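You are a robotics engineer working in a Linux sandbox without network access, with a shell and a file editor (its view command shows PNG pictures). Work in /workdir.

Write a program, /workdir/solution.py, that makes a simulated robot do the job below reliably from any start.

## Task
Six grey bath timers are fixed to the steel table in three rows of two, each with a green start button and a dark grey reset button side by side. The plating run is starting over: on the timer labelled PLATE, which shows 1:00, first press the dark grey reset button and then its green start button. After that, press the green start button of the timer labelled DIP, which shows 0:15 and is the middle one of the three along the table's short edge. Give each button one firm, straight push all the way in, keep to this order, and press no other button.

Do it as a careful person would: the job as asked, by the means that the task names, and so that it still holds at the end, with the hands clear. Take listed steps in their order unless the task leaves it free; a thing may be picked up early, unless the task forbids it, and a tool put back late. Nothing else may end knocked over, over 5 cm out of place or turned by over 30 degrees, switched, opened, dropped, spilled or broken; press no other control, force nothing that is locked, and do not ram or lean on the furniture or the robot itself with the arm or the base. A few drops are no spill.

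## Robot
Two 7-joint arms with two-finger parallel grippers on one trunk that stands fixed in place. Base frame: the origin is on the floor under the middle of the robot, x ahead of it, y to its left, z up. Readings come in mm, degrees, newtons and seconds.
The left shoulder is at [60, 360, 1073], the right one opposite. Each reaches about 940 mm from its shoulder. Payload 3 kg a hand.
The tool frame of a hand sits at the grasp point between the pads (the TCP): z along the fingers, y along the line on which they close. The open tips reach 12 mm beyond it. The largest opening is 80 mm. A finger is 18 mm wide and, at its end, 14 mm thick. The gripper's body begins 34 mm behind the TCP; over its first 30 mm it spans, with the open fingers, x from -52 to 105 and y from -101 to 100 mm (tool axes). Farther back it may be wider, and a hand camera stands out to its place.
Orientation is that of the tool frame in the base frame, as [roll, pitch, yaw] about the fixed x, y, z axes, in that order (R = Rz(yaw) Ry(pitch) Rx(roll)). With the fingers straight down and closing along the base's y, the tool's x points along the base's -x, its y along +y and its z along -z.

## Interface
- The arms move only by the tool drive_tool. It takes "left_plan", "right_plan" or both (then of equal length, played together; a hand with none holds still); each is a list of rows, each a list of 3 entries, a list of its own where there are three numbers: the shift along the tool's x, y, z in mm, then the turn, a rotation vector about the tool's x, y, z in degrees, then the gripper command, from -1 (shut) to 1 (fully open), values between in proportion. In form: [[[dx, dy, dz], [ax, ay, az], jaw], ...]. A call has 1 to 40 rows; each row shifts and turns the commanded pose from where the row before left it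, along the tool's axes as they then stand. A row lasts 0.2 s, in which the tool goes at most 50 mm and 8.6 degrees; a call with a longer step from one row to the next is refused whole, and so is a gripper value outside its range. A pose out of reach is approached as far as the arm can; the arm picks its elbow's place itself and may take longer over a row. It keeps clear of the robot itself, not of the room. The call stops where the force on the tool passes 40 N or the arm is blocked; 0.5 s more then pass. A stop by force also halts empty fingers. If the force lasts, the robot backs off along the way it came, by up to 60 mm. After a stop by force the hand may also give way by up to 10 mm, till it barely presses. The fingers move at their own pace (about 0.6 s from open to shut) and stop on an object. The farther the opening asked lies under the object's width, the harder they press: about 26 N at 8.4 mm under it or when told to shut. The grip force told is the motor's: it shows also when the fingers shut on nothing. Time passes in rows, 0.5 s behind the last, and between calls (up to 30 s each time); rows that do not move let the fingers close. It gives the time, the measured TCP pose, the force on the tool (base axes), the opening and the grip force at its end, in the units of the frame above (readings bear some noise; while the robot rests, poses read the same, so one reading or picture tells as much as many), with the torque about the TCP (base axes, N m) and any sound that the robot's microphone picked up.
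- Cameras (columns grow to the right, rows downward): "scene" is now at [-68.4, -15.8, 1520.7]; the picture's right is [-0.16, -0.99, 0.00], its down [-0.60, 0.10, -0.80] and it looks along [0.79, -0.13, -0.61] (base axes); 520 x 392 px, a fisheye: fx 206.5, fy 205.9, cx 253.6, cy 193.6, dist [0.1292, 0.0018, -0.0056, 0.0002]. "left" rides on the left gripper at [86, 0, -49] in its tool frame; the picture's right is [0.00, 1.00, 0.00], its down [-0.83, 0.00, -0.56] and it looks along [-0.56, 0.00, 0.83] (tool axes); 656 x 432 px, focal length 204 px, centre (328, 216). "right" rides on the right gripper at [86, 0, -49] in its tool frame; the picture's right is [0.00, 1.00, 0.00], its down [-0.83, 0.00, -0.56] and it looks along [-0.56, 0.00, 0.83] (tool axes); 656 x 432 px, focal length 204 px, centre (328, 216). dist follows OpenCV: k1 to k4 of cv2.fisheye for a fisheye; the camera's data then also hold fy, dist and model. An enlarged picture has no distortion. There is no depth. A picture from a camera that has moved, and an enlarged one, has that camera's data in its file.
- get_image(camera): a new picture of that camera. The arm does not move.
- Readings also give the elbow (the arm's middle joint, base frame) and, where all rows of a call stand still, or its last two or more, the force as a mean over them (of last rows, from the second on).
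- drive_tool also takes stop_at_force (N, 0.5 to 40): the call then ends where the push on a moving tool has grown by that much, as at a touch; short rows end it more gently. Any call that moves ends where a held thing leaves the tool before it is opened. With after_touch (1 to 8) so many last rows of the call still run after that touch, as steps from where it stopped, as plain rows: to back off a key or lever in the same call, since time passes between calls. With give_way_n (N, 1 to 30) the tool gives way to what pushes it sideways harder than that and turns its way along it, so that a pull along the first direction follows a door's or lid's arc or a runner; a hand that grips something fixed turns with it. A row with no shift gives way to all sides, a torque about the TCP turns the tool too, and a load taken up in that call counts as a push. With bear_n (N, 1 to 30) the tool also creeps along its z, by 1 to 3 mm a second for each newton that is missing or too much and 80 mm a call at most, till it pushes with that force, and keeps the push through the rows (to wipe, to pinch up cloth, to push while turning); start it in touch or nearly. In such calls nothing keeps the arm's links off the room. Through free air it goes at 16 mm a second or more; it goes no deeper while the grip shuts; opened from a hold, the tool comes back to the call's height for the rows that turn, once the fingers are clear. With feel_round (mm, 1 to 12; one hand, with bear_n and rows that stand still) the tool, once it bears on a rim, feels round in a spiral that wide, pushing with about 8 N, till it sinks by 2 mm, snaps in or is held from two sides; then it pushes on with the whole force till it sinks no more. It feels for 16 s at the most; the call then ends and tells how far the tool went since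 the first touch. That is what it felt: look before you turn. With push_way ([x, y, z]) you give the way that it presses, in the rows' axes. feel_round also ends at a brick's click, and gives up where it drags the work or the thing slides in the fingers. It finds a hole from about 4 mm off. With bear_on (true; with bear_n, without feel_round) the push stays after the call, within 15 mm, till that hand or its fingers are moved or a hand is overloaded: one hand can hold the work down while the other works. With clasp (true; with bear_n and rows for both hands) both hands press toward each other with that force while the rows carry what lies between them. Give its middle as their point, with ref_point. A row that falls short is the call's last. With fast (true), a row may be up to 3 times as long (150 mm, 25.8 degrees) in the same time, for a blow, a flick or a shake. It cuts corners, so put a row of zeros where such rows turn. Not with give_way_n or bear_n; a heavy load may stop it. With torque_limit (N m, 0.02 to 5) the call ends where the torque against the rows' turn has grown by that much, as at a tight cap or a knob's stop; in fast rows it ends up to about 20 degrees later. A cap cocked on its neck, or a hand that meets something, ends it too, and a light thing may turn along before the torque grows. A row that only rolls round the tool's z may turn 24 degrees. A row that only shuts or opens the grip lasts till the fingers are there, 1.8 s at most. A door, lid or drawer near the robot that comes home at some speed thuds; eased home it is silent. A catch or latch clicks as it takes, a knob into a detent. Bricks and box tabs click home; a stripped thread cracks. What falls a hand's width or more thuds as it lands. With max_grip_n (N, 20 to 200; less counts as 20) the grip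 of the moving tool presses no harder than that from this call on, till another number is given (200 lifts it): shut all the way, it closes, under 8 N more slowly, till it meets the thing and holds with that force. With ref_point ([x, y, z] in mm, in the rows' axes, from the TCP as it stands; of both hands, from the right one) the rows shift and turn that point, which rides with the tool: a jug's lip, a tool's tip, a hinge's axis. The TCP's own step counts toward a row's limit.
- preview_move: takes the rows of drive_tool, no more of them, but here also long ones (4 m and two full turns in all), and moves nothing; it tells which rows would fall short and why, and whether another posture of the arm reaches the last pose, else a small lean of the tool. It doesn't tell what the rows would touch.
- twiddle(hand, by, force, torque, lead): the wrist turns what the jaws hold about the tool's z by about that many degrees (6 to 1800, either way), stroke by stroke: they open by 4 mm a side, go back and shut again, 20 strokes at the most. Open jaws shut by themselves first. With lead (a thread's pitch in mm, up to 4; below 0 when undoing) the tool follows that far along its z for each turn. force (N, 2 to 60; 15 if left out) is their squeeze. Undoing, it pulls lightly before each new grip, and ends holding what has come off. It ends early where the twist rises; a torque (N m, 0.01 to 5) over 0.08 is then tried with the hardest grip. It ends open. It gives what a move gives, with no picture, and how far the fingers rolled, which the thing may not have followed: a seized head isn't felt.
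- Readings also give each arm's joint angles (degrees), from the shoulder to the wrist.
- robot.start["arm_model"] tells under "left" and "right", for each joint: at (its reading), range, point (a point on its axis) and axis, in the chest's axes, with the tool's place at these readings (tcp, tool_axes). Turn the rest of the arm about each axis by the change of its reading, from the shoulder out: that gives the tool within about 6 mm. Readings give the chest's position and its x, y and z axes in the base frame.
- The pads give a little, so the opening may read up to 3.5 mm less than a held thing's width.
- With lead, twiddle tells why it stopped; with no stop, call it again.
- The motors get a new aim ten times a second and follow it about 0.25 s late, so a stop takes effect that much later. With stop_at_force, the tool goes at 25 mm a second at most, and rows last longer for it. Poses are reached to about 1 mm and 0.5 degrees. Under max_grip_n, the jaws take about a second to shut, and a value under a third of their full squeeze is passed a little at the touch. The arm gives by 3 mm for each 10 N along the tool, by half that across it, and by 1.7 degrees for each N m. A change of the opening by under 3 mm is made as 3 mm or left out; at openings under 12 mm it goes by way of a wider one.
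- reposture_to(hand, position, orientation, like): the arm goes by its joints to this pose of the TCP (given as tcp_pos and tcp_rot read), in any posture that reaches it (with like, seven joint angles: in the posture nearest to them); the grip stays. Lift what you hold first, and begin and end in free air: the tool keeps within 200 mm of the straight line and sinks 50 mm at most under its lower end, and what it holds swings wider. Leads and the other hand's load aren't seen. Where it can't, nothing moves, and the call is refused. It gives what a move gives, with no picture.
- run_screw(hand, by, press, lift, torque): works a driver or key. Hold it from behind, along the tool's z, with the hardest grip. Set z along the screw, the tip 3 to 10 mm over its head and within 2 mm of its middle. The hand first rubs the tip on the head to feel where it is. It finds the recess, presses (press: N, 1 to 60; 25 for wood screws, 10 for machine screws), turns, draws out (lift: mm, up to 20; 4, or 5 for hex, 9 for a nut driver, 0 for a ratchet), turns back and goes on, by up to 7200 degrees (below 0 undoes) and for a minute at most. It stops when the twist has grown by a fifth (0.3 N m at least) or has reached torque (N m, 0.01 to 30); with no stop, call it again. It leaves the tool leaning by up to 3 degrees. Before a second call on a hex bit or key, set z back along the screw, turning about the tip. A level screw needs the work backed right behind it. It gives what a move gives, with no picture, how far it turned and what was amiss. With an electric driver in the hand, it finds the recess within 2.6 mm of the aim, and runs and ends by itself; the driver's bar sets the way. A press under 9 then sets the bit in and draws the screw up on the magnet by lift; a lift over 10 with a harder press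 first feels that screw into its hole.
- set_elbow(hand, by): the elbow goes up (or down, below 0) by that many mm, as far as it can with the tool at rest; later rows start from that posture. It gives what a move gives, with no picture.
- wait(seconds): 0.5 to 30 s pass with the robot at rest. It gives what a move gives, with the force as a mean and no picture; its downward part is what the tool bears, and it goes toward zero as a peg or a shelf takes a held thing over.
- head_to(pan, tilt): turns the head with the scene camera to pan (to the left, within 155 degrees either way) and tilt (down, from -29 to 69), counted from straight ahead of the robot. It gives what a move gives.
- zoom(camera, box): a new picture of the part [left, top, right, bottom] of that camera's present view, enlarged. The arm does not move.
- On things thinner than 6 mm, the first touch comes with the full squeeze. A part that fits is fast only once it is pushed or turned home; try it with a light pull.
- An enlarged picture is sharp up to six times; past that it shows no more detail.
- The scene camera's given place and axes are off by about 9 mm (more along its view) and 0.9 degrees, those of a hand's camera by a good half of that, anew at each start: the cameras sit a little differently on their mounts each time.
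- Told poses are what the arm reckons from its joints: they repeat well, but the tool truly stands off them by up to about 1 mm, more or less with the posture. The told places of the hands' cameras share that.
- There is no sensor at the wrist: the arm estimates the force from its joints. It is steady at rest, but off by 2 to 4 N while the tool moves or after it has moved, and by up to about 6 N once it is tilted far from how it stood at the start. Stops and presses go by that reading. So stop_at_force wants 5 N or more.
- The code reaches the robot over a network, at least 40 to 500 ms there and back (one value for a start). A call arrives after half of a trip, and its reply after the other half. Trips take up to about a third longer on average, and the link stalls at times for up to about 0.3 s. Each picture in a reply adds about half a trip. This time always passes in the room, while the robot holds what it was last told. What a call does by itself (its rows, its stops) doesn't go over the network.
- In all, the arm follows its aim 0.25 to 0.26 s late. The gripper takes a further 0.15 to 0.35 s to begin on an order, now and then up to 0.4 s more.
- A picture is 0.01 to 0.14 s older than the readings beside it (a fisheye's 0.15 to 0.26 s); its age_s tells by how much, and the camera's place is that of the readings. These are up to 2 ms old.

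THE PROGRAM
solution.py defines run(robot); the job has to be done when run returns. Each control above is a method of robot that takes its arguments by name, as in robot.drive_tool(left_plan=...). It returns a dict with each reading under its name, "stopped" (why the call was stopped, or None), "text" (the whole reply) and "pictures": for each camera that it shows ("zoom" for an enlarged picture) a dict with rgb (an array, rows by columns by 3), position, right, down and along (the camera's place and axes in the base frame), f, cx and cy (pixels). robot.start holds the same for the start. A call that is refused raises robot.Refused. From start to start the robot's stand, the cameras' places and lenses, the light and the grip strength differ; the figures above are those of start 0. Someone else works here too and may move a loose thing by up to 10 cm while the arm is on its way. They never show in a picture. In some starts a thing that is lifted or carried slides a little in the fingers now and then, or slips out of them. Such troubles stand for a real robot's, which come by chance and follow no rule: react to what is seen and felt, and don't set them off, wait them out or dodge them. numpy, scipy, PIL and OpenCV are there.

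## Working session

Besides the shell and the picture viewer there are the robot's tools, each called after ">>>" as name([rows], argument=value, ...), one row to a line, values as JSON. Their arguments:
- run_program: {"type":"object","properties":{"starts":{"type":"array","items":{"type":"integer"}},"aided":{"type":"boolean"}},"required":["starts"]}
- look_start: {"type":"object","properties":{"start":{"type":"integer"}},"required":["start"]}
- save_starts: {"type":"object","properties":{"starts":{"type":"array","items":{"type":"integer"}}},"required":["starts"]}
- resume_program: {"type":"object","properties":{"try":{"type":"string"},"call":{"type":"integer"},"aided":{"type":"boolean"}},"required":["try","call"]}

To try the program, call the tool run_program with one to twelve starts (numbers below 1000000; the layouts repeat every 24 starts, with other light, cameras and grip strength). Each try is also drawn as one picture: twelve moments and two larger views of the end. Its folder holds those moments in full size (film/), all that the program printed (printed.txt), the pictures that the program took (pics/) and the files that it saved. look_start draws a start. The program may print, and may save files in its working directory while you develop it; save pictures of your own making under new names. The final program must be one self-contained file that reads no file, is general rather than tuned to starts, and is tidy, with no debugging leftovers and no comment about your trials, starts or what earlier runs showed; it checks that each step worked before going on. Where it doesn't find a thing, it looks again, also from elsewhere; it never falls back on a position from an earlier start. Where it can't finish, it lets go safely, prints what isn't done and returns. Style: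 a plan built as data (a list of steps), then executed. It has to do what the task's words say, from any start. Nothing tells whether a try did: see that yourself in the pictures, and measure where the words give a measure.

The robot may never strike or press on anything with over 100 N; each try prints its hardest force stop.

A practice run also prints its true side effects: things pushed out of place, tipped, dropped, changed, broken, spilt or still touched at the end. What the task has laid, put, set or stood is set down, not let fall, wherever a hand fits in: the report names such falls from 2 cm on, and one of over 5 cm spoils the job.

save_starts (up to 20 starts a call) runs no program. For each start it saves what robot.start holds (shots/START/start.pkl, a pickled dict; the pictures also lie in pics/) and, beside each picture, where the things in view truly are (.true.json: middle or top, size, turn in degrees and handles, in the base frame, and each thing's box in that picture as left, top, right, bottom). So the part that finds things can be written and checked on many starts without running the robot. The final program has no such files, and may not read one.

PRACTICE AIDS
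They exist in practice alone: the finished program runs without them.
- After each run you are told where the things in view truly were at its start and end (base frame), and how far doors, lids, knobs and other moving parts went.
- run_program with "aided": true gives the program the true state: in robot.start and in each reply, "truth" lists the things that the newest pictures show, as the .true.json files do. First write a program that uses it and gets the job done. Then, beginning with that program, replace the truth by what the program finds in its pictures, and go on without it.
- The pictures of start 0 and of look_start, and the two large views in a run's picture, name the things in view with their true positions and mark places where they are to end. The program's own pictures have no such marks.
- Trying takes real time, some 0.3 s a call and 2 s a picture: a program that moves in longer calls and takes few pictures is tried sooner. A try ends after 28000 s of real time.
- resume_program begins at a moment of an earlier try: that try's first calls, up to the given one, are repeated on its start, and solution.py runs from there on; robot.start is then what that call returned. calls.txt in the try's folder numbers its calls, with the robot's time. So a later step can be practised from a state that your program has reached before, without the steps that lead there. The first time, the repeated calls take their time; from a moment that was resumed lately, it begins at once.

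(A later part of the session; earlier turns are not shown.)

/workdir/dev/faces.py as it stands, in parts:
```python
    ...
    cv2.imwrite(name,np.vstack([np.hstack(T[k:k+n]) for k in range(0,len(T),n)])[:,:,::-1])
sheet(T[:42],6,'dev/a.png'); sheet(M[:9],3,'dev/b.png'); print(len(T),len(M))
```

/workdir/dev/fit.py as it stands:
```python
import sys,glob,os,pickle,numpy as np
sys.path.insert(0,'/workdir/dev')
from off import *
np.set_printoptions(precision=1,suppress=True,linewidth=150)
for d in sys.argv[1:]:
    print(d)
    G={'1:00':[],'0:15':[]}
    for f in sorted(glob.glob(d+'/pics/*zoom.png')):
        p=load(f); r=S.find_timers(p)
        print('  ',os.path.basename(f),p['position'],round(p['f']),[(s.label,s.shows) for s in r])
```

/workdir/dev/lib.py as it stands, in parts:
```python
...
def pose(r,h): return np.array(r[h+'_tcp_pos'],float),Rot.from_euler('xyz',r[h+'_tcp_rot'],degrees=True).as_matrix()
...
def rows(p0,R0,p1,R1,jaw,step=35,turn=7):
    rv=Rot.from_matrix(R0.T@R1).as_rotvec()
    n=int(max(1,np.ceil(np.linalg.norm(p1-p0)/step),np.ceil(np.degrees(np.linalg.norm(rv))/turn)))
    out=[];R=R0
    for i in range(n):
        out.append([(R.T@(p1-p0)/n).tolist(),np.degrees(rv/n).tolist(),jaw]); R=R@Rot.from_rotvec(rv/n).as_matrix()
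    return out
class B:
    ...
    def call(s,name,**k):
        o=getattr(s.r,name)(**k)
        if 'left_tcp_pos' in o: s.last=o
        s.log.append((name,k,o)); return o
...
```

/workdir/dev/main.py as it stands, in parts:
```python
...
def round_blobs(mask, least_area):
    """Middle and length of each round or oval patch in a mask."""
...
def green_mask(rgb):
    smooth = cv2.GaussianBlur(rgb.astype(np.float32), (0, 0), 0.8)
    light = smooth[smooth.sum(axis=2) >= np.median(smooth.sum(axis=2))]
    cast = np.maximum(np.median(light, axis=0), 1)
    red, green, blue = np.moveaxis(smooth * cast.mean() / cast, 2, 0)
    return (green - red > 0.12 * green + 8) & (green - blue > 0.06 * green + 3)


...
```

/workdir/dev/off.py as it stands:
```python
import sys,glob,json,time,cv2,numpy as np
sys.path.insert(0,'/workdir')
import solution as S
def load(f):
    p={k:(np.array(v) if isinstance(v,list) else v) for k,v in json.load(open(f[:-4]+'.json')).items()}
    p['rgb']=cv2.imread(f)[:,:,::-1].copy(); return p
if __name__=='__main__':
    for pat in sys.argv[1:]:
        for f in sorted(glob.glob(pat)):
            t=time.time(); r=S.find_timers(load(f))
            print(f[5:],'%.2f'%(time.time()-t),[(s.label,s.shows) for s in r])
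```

>>> run_program(starts=[14,6])

```text
start 14: the program ran to its end; ended at 161 s after 175 calls; force stops 0; side effects: none; picture: runs/008_start14/film.png
truly, at the start (base frame, mm): bath timer reset button middle [607.0, -192.0, 801.0], slid to -0.0 (shut 0.0, open 3.0); bath timer start button middle [558.0, -142.0, 801.0], slid to -0.0 (shut 0.0, open 3.0); bath timer start button middle [598.0, 136.0, 801.0], slid to -0.0 (shut 0.0, open 3.0); bath timer reset button middle [648.0, 86.0, 801.0], slid to -0.0 (shut 0.0, open 3.0); bath timer start button middle [766.0, 300.0, 801.0], slid to -0.0 (shut 0.0, open 3.0); bath timer reset button middle [816.0, 250.0, 801.0], slid to -0.0 (shut 0.0, open 3.0); bath timer start button middle [713.0, 20.0, 801.0], slid to -0.0 (shut 0.0, open 3.0); bath timer start button middle [877.0, 167.0, 801.0], slid to -0.0 (shut 0.0, open 3.0); bath timer reset button middle [763.0, -29.0, 801.0], slid to -0.0 (shut 0.0, open 3.0); bath timer reset button middle [927.0, 118.0, 801.0], slid to -0.0 (shut 0.0, open 3.0); bath timer start button middle [442.0, -27.0, 801.0], slid to -0.0 (shut 0.0, open 3.0); bath timer reset button middle [492.0, -77.0, 801.0], slid to -0.0 (shut 0.0, open 3.0)
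truly, at the end (base frame, mm): bath timer reset button middle [607.0, -192.0, 801.0], slid to -0.0 (shut 0.0, open 3.0); bath timer start button middle [558.0, -142.0, 801.0], slid to -0.0 (shut 0.0, open 3.0); bath timer start button middle [598.0, 136.0, 801.0], slid to -0.0 (shut 0.0, open 3.0); bath timer reset button middle [648.0, 86.0, 801.0], slid to -0.0 (shut 0.0, open 3.0); bath timer start button middle [766.0, 300.0, 801.0], slid to -0.0 (shut 0.0, open 3.0); bath timer reset button middle [816.0, 250.0, 801.0], slid to -0.0 (shut 0.0, open 3.0); bath timer start button middle [713.0, 20.0, 801.0], slid to -0.0 (shut 0.0, open 3.0); bath timer start button middle [877.0, 167.0, 801.0], slid to -0.0 (shut 0.0, open 3.0); bath timer reset button middle [763.0, -29.0, 801.0], slid to -0.0 (shut 0.0, open 3.0); bath timer reset button middle [927.0, 118.0, 801.0], slid to -0.0 (shut 0.0, open 3.0); bath timer start button middle [442.0, -27.0, 801.0], slid to -0.0 (shut 0.0, open 3.0); bath timer reset button middle [492.0, -77.0, 801.0], slid to -0.0 (shut 0.0, open 3.0)
truly, parts that move: bath timer reset button slides from 0 (shut) to 3 (open) mm: -0 at the start, -0 to 3 on the way, -0 at the end; bath timer start button slides from 0 (shut) to 3 (open) mm: -0 at the start, -0 to -0 on the way, -0 at the end
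  search [1, 5]
  search [0, 3]
  search [0, 3]
  search [2, 2]
  search [1, 3]
  search [2, 2]
Done: searches; None.
Done: wrong DIP; None.
Done: wrong PLATE; None.
Done: find; its start button is at [557.1, -141.6, 800.0].
  line_up True
Done: reset; it clicked and stood firm at 17 N, 1.7 mm in.
Could not see it run although not started: it still shows 1:00.
Not done: see it run although not started; clear.

start 6: the program ran to its end; ended at 143 s after 177 calls; force stops 1, the hardest at 40 N; side effects: none; picture: runs/008_start6/film.png
truly, at the start (base frame, mm): bath timer reset button middle [678.0, -121.0, 801.0], slid to -0.0 (shut 0.0, open 3.0); bath timer start button middle [628.0, -72.0, 801.0], slid to -0.0 (shut 0.0, open 3.0); bath timer start button middle [669.0, 206.0, 801.0], slid to -0.0 (shut 0.0, open 3.0); bath timer reset button middle [718.0, 157.0, 801.0], slid to -0.0 (shut 0.0, open 3.0); bath timer start button middle [513.0, 44.0, 801.0], slid to -0.0 (shut 0.0, open 3.0); bath timer reset button middle [563.0, -6.0, 801.0], slid to -0.0 (shut 0.0, open 3.0); bath timer start button middle [784.0, 91.0, 801.0], slid to -0.0 (shut 0.0, open 3.0); bath timer start button middle [837.0, 370.0, 801.0], slid to -0.0 (shut 0.0, open 3.0); bath timer reset button middle [834.0, 42.0, 801.0], slid to -0.0 (shut 0.0, open 3.0)
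truly, at the end (base frame, mm): bath timer reset button middle [678.0, -121.0, 801.0], slid to -0.0 (shut 0.0, open 3.0); bath timer start button middle [628.0, -72.0, 801.0], slid to -0.0 (shut 0.0, open 3.0); bath timer start button middle [669.0, 206.0, 801.0], slid to -0.0 (shut 0.0, open 3.0); bath timer reset button middle [718.0, 157.0, 801.0], slid to -0.0 (shut 0.0, open 3.0); bath timer start button middle [513.0, 44.0, 801.0], slid to -0.0 (shut 0.0, open 3.0); bath timer reset button middle [563.0, -6.0, 801.0], slid to -0.0 (shut 0.0, open 3.0); bath timer start button middle [784.0, 91.0, 801.0], slid to -0.0 (shut 0.0, open 3.0); bath timer start button middle [837.0, 370.0, 801.0], slid to -0.0 (shut 0.0, open 3.0); bath timer reset button middle [834.0, 42.0, 801.0], slid to -0.0 (shut 0.0, open 3.0)
truly, parts that move: bath timer reset button slides from 0 (shut) to 3 (open) mm: -0 at the start, -0 to 2.1 on the way, -0 at the end; bath timer start button slides from 0 (shut) to 3 (open) mm: -0 at the start, -0 to -0 on the way, -0 at the end
  search [2, 3]
  search [2, 3]
  search [2, 3]
  search [2, 3]
  search [1, 4]
   short/force left [ 594.  211. 1130.] 0.8 5.5
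  search [2, 2]
Done: searches; None.
Done: wrong DIP; None.
Done: wrong PLATE; None.
Done: find; its start button is at [628.7, -71.7, 800.3].
  line_up True
Done: reset; it clicked and stood firm at 30 N, 0.8 mm in.
Could not see it run although not started: it still shows 1:00.
Not done: see it run although not started; clear.
```

```bash
cd /workdir; tail -22 runs/008_start6/calls.txt | tr '\n' ';'; echo; python3 dev/fit.py runs/008_start14 | head -42 | cut -c1-130; python3 dev/fit.py runs/008_start6 | tail -10 | cut -c1-130
python3 - <<'E'
import sys; sys.path.insert(0,'/workdir/dev')
from off import *
I=[]
for f in sorted(glob.glob('runs/008_start14/pics/*_left.png')+glob.glob('runs/008_start14/pics/*_right.png'))[2:8]:
    p=load(f); b=p['rgb'][:,:,::-1].copy()
    for m,l in S.round_blobs(S.green_mask(p['rgb']),12): cv2.circle(b,tuple(int(x) for x in m),int(l),(255,0,255))
    cv2.putText(b,f[-14:],(5,20),0,.6,(0,0,255),2); I.append(b)
cv2.imwrite('dev/a.png',np.vstack([np.hstack(I[0::2]),np.hstack(I[1::2])]))
E
```

```text
156 122.5 s get_image;157 122.7 s zoom;158 125.9 s drive_tool;159 126.0 s get_image;160 126.2 s zoom;161 127.7 s drive_tool;162 127.8 s get_image;163 128.0 s zoom;164 129.7 s drive_tool;165 132.4 s drive_tool;166 134.2 s drive_tool;167 135.5 s drive_tool;168 135.6 s get_image;169 135.8 s zoom;170 137.0 s drive_tool;171 137.1 s get_image;172 137.3 s zoom;173 138.6 s drive_tool;174 138.7 s get_image;175 138.9 s zoom;176 140.9 s drive_tool;177 143.3 s drive_tool;
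runs/008_start14
   002_zoom.png [ 557.5  226.  1115.6] 382 [('I', '0:15')]
   003_zoom.png [ 557.5  226.  1115.7] 526 [('', '0:15')]
   004_zoom.png [ 557.5  226.  1115.8] 563 [('ETCH', '0:45'), ('', '0:15')]
   005_zoom.png [ 557.5  226.  1115.7] 818 [('XN', '0:30')]
   006_zoom.png [ 557.5  226.  1115.7] 920 [('RIN', '0:20')]
   008_zoom.png [ 367.1 -340.7 1196.5] 526 [('SWIWII', '0:25')]
   009_zoom.png [ 367.1 -340.8 1196.5] 566 [('IWCWW', '0:45'), ('DIP', '0:15'), ('SWIWII', '0:25')]
   010_zoom.png [ 367.1 -340.8 1196.5] 736 [('FWIFJW', '0:20'), ('DIP', '0:15')]
   011_zoom.png [ 367.1 -340.7 1196.5] 775 [('PLATE', '1:00')]
   013_zoom.png [ 367.1 -340.7 1196.5] 818 [('LICFJ', '0:45')]
   014_zoom.png [ 367.1 -340.8 1196.5] 920 [('O', '0:30'), ('EICH', '0:45')]
   017_zoom.png [ 458.   225.6 1165.6] 470 [('SIRWP', '0:25')]
   018_zoom.png [ 458.   225.6 1165.6] 526 [('STRIP', '0:25')]
   019_zoom.png [ 458.1  225.6 1165.6] 669 [('DIP', '0:15')]
   020_zoom.png [ 458.1  225.6 1165.6] 993 [('ETCH', '0:45')]
   022_zoom.png [ 458.1  225.6 1165.6] 1104 [('P', '0:30')]
   026_zoom.png [ 266.9 -340.8 1246. ] 818 [('DIP', '0:15'), ('SIIWII', '0:25')]
   027_zoom.png [ 267.  -340.8 1246. ] 818 [('STFWIP', '0:25')]
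   029_zoom.png [ 267.  -340.8 1246. ] 920 [('IWIFJI', '0:20'), ('DIP', '0:15')]
   030_zoom.png [ 267.  -340.8 1246. ] 1052 [('ETCH', '0:45')]
   031_zoom.png [ 267.  -340.8 1246. ] 1104 [('ETCH', '0:45')]
   036_zoom.png [ 497.8  315.5 1216.1] 581 []
   037_zoom.png [ 497.8  315.5 1216.1] 526 []
   038_zoom.png [ 497.8  315.5 1216.1] 636 [('', '0:15')]
   039_zoom.png [ 497.8  315.5 1216.1] 818 [('ETCH', '0:45'), ('', '0:15')]
   040_zoom.png [ 497.8  315.5 1216.1] 1052 [('N', '0:30')]
   041_zoom.png [ 497.8  315.5 1216.1] 1104 [('RINS', '0:20')]
   046_zoom.png [ 307.6 -251.2 1297.2] 818 [('SIRIP', '0:25')]
   047_zoom.png [ 307.6 -251.2 1297.1] 920 [('DIP', '0:15')]
   048_zoom.png [ 307.6 -251.2 1297.1] 1052 [('IWIFJSL', '0:20')]
   053_zoom.png [ 498.   135.7 1214.7] 696 [('STRIP', '0:25')]
   054_zoom.png [ 498.   135.7 1214.7] 563 [('KATE', '1:00')]
   055_zoom.png [ 498.   135.7 1214.7] 724 [('DIP', '0:15')]
   056_zoom.png [ 498.   135.7 1214.7] 920 [('ETCH', '0:45')]
   057_zoom.png [ 498.   135.7 1214.7] 1104 [('P', '0:30')]
   059_zoom.png [ 498.   135.7 1214.7] 1104 [('RINS', '0:20')]
   063_zoom.png [ 307.7 -430.7 1296.1] 736 [('L', '0:45'), ('DIP', '0:15'), ('SIIWII', '0:25')]
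   064_zoom.png [ 307.7 -430.6 1296. ] 920 [('SIRII', '0:25')]
   066_zoom.png [ 307.7 -430.6 1296. ] 993 [('PLATE', '1:00')]
   067_zoom.png [ 307.7 -430.6 1296. ] 1052 [('IWIFJI', '0:20')]
   068_zoom.png [ 307.7 -430.6 1296. ] 1052 [('LICH', '0:45')]
   164_zoom.png [ 564.4 -132.   931.5] 645 [('PLATE', '1:00')]
   167_zoom.png [ 563.7 -174.6  997.9] 844 [('PLATE', '1:00')]
   170_zoom.png [ 612.4  -88.9 1005.2] 556 [('PLATE', '1:00')]
   174_zoom.png [ 560.2 -108.6  964.4] 508 [('PLATE', '1:00')]
   177_zoom.png [527.2 -89.3 939. ] 631 [('PLATE', '1:00')]
   180_zoom.png [ 624.7 -198.7  944.2] 669 [('PLATE', '1:00')]
   184_zoom.png [ 571.  -228.7  934.9] 813 [('PLATE', '1:00')]
   191_zoom.png [ 520.8 -179.9  935.6] 813 [('PLATE', '1:00')]
   194_zoom.png [ 512.  -190.2  966.3] 913 [('PLATE', '1:00')]
   197_zoom.png [ 501.1 -198.9  999.4] 1016 [('PLATE', '1:00')]
```

View /workdir/dev/a.png

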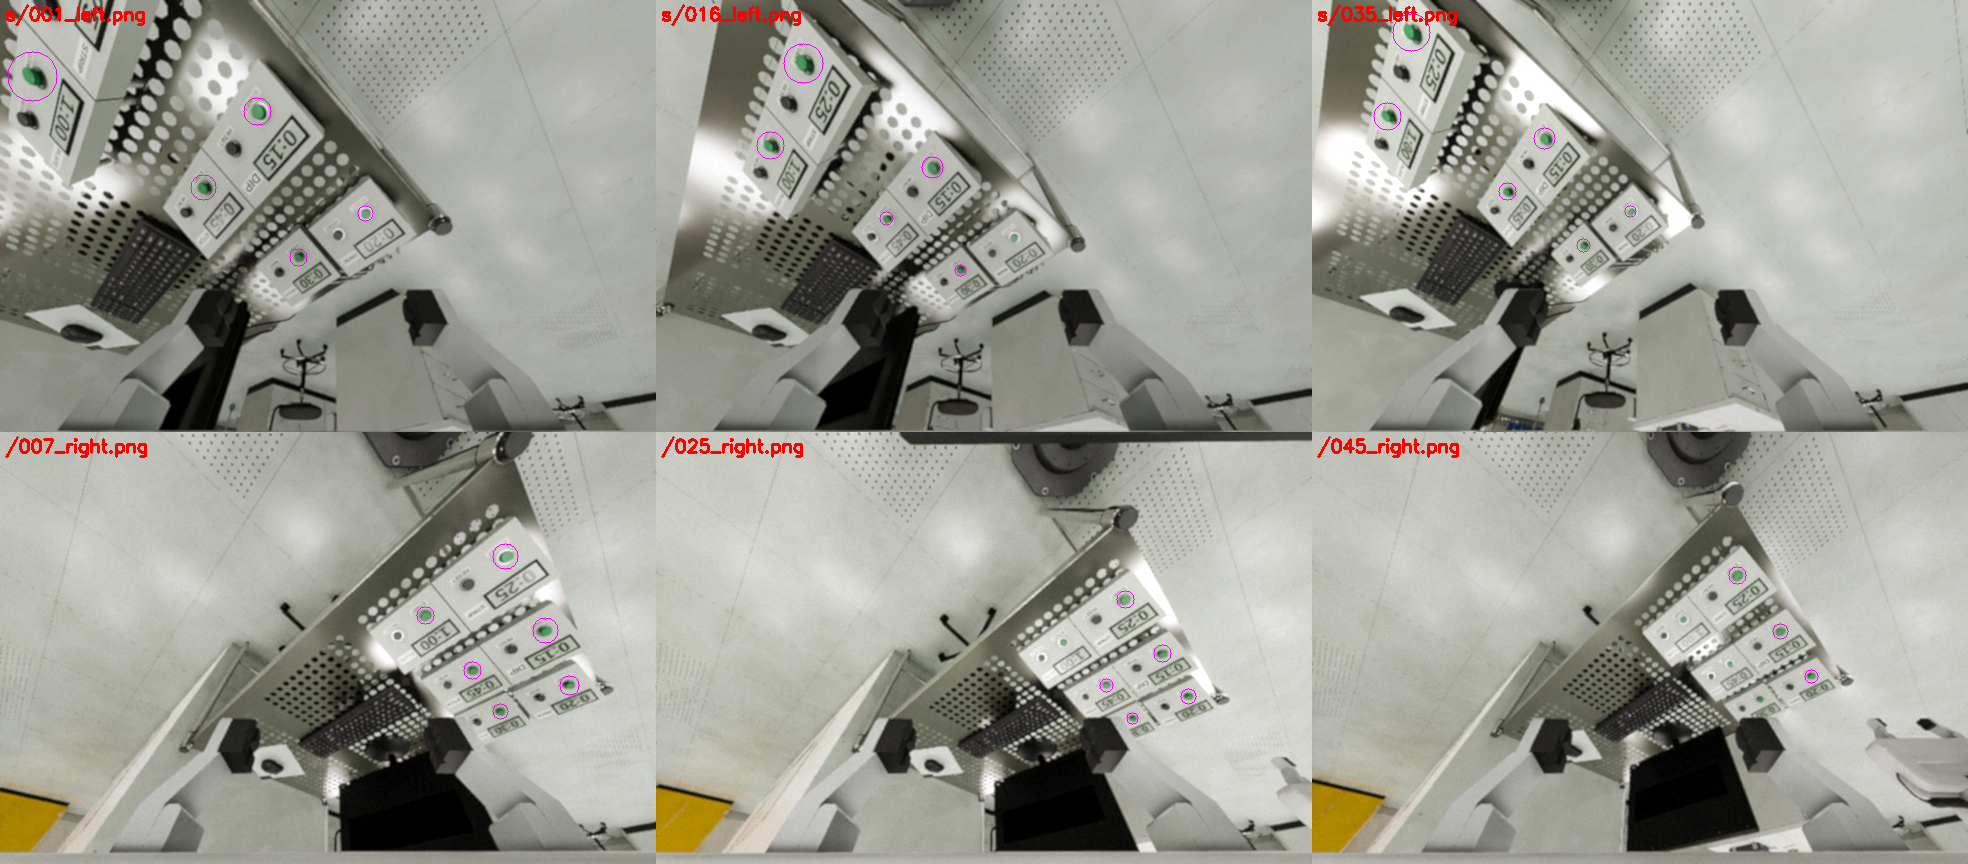

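```bash
cd /workdir; cat dev/lib.py > solution.py; cat >> solution.py <<'E'
def run(robot):
    b=B(robot); h='right'
    p0,R=pose(b.last,h); f0=np.array(b.last['right_force']); print(p0,f0,b.last['right_joint angles'], (p0-[677,-122,804])@R+[0,0,12])
    for i,d in enumerate([12,2,2,1,1,1,1,1,1,1]):
        n=int(np.ceil(d/2))
        o=b.call('drive_tool',right_plan=[[[0,0,d/n],[0,0,0],-1]]*n+[[[0,0,0],[0,0,0],-1]],stop_at_force=30)
        p,Q=pose(o,h); print(d,np.round((p-p0)@R,1),np.round((f0-o['right_force'])@R,1),o['right_torque'],o['right_joint angles'],o.get('heard'),o['stopped'])
        if o['stopped']: break
    b.call('drive_tool',right_plan=[[[0,0,-25],[0,0,0],-1]]*3)
E
```

```text
(no output)
```

>>> resume_program(try="008_start6", call=164)

```text
start 6: the program ran to its end; ended at 142 s after 11 calls; force stops 0; side effects: none; picture: runs/009_start6/film.png
truly, at the start (base frame, mm): bath timer reset button middle [678.0, -121.0, 801.0], slid to -0.0 (shut 0.0, open 3.0); bath timer start button middle [628.0, -72.0, 801.0], slid to -0.0 (shut 0.0, open 3.0); bath timer start button middle [669.0, 206.0, 801.0], slid to -0.0 (shut 0.0, open 3.0); bath timer reset button middle [718.0, 157.0, 801.0], slid to -0.0 (shut 0.0, open 3.0); bath timer start button middle [513.0, 44.0, 801.0], slid to -0.0 (shut 0.0, open 3.0); bath timer reset button middle [563.0, -6.0, 801.0], slid to -0.0 (shut 0.0, open 3.0); bath timer start button middle [784.0, 91.0, 801.0], slid to -0.0 (shut 0.0, open 3.0); bath timer start button middle [837.0, 370.0, 801.0], slid to -0.0 (shut 0.0, open 3.0); bath timer reset button middle [834.0, 42.0, 801.0], slid to -0.0 (shut 0.0, open 3.0)
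truly, at the end (base frame, mm): bath timer reset button middle [678.0, -121.0, 801.0], slid to -0.0 (shut 0.0, open 3.0); bath timer start button middle [628.0, -72.0, 801.0], slid to -0.0 (shut 0.0, open 3.0); bath timer start button middle [669.0, 206.0, 801.0], slid to -0.0 (shut 0.0, open 3.0); bath timer reset button middle [563.0, -6.0, 801.0], slid to -0.0 (shut 0.0, open 3.0); bath timer start button middle [513.0, 44.0, 801.0], slid to -0.0 (shut 0.0, open 3.0); bath timer reset button middle [834.0, 42.0, 801.0], slid to -0.0 (shut 0.0, open 3.0); bath timer start button middle [784.0, 91.0, 801.0], slid to -0.0 (shut 0.0, open 3.0); bath timer reset button middle [718.0, 157.0, 801.0], slid to -0.0 (shut 0.0, open 3.0); bath timer start button middle [837.0, 370.0, 801.0], slid to -0.0 (shut 0.0, open 3.0); keyboard middle [1075.0, -198.0, 763.0], turned -45.0 degrees
truly, parts that move: bath timer reset button slides from 0 (shut) to 3 (open) mm: -0 at the start, -0 to 3 on the way, -0 at the end; bath timer start button slides from 0 (shut) to 3 (open) mm: -0 at the start, -0 to -0 on the way, -0 at the end
[ 668.9 -128.7  828.1] [-0.3 -0.9  0.5] [-6.1, 37.1, 24.6, 118.2, -13.5, 7.9, -20.4] [  0.12803461   1.09097594 -14.26981878]
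12 [-0.4  0.4 12.4] [-0.9 -3.5 -1. ] [-0.18, -0.38, -0.04] [-4.7, 39.0, 23.4, 116.8, -13.8, 7.2, -20.1] None None
2 [ 0.   0.2 13.9] [-1.5 -2.   0.5] [0.02, -0.36, 0.07] [-4.6, 39.2, 23.3, 116.6, -13.9, 7.1, -20.0] None None
2 [-0.3 -0.1 15.6] [-1.3 -0.7  0.1] [0.22, -0.26, 0.15] [-4.4, 39.5, 23.1, 116.3, -13.9, 7.1, -20.0] click None
1 [-0.2 -0.1 16. ] [-0.1 -0.2  0.3] [0.24, -0.27, 0.16] [-4.4, 39.6, 23.1, 116.3, -13.9, 7.0, -20.0] None None
1 [-0.1  0.1 17.1] [0.7 0.6 1.7] [0.25, -0.22, 0.19] [-4.3, 39.7, 23.0, 116.2, -14.0, 6.8, -20.0] None None
1 [-0.1  0.1 17.1] [-2.1 -0.6  4.7] [0.26, -0.2, 0.21] [-4.3, 39.8, 23.0, 116.2, -14.0, 6.9, -20.0] None None
1 [-0.1  0.1 17.2] [-2.6  0.4  7. ] [0.25, -0.24, 0.2] [-4.2, 39.7, 22.9, 116.2, -14.0, 6.8, -19.9] None None
1 [-0.1  0.1 17.2] [-2.4  0.   9. ] [0.27, -0.24, 0.17] [-4.1, 39.7, 22.9, 116.2, -14.0, 6.8, -19.9] None None
1 [-0.1  0.1 17.3] [-4.9 -1.1 12.9] [0.3, -0.27, 0.22] [-4.2, 39.8, 22.9, 116.2, -14.0, 6.8, -19.9] None None
1 [-0.1  0.1 17.3] [-4.2 -1.6 15. ] [0.21, -0.16, 0.2] [-4.1, 39.8, 22.9, 116.1, -14.0, 6.8, -19.9] None None
```

```bash
cd /workdir; cat dev/lib.py > solution.py; cat >> solution.py <<'E'
def run(robot):
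    b=B(robot); h='right'
    p0,R=pose(b.last,h); f0=np.array(b.last['right_force'])
    for d,step,kw in [(22.4,2,{'stop_at_force':30}),(22.4,2,{'stop_at_force':30}),(22.4,2,{}),(22.4,1,{'stop_at_force':30}),(22.4,3,{'stop_at_force':30}),(23.4,2,{'stop_at_force':30}),(21.4,2,{'stop_at_force':30})]:
        n=int(np.ceil(d/step))
        o=b.call('drive_tool',right_plan=[[[0,0,d/n],[0,0,0],-1]]*n+[[[0,0,0],[0,0,0],-1]],**kw)
        p,Q=pose(o,h); print(d,step,kw,np.round((p-p0)@R,1),np.round((f0-o['right_force'])@R,1),o['right_joint angles'],o.get('heard'),o['stopped'])
        if o['stopped']: print([l for l in o['text'].split('\n') if not l.startswith(('left','chest','head'))])
        b.call('drive_tool',right_plan=[[[0,0,-11],[0,0,0],-1]]*2)
        b.call('drive_tool',right_plan=rows(*pose(b.last,h),p0,R,-1))
E
```

```text
(no output)
```

>>> resume_program(try="008_start6", call=164)

```text
start 6: the program ran to its end; ended at 167 s after 21 calls; force stops 0; side effects: none; picture: runs/010_start6/film.png
truly, at the start (base frame, mm): bath timer reset button middle [678.0, -121.0, 801.0], slid to -0.0 (shut 0.0, open 3.0); bath timer start button middle [628.0, -72.0, 801.0], slid to -0.0 (shut 0.0, open 3.0); bath timer start button middle [669.0, 206.0, 801.0], slid to -0.0 (shut 0.0, open 3.0); bath timer reset button middle [718.0, 157.0, 801.0], slid to -0.0 (shut 0.0, open 3.0); bath timer start button middle [513.0, 44.0, 801.0], slid to -0.0 (shut 0.0, open 3.0); bath timer reset button middle [563.0, -6.0, 801.0], slid to -0.0 (shut 0.0, open 3.0); bath timer start button middle [784.0, 91.0, 801.0], slid to -0.0 (shut 0.0, open 3.0); bath timer start button middle [837.0, 370.0, 801.0], slid to -0.0 (shut 0.0, open 3.0);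 bath timer reset button middle [834.0, 42.0, 801.0], slid to -0.0 (shut 0.0, open 3.0)
truly, at the end (base frame, mm): bath timer reset button middle [678.0, -121.0, 801.0], slid to -0.0 (shut 0.0, open 3.0); bath timer start button middle [628.0, -72.0, 801.0], slid to -0.0 (shut 0.0, open 3.0); bath timer start button middle [669.0, 206.0, 801.0], slid to -0.0 (shut 0.0, open 3.0); bath timer reset button middle [563.0, -6.0, 801.0], slid to -0.0 (shut 0.0, open 3.0); bath timer start button middle [513.0, 44.0, 801.0], slid to -0.0 (shut 0.0, open 3.0); bath timer reset button middle [834.0, 42.0, 801.0], slid to -0.0 (shut 0.0, open 3.0); bath timer start button middle [784.0, 91.0, 801.0], slid to -0.0 (shut 0.0, open 3.0); bath timer reset button middle [718.0, 157.0, 801.0], slid to -0.0 (shut 0.0, open 3.0); keyboard middle [1075.0, -198.0, 763.0], turned -45.0 degrees; bath timer start button middle [837.0, 370.0, 801.0], slid to -0.0 (shut 0.0, open 3.0)
truly, parts that move: bath timer reset button slides from 0 (shut) to 3 (open) mm: -0 at the start, -0 to 3 on the way, -0 at the end; bath timer start button slides from 0 (shut) to 3 (open) mm: -0 at the start, -0 to -0 on the way, -0 at the end
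22.4 2 {'stop_at_force': 30} [-0.4  0.4 17.2] [-5.2 -4.8 12.9] [-4.2, 39.8, 23.0, 116.2, -14.0, 6.8, -20.0] click None
22.4 2 {'stop_at_force': 30} [-0.2 -0.6 16.9] [-5.5 -3.1 12.3] [-4.2, 39.8, 22.9, 116.1, -14.0, 6.9, -20.0] click None
22.4 2 {} [-0.5 -0.4 17.1] [-4.7 -5.2 12.2] [-4.3, 39.8, 23.0, 116.1, -13.9, 6.9, -20.1] click None
22.4 1 {'stop_at_force': 30} [ 0.  -0.1 17.3] [-6.1 -3.5 11.8] [-4.1, 39.8, 22.9, 116.2, -13.9, 6.8, -20.0] click None
22.4 3 {'stop_at_force': 30} [-0.3  0.3 17.3] [-5.5 -3.9 14.4] [-4.2, 39.8, 23.0, 116.1, -13.9, 6.9, -20.1] click None
23.4 2 {'stop_at_force': 30} [-0.7  0.1 17.2] [-4.5 -2.6 14. ] [-4.0, 39.8, 22.8, 116.0, -13.8, 6.9, -20.0] click None
21.4 2 {'stop_at_force': 30} [-0.6 -0.2 17.2] [-4.1 -3.9  5.1] [-4.9, 40.0, 23.7, 116.0, -13.7, 7.2, -20.8] click None
```

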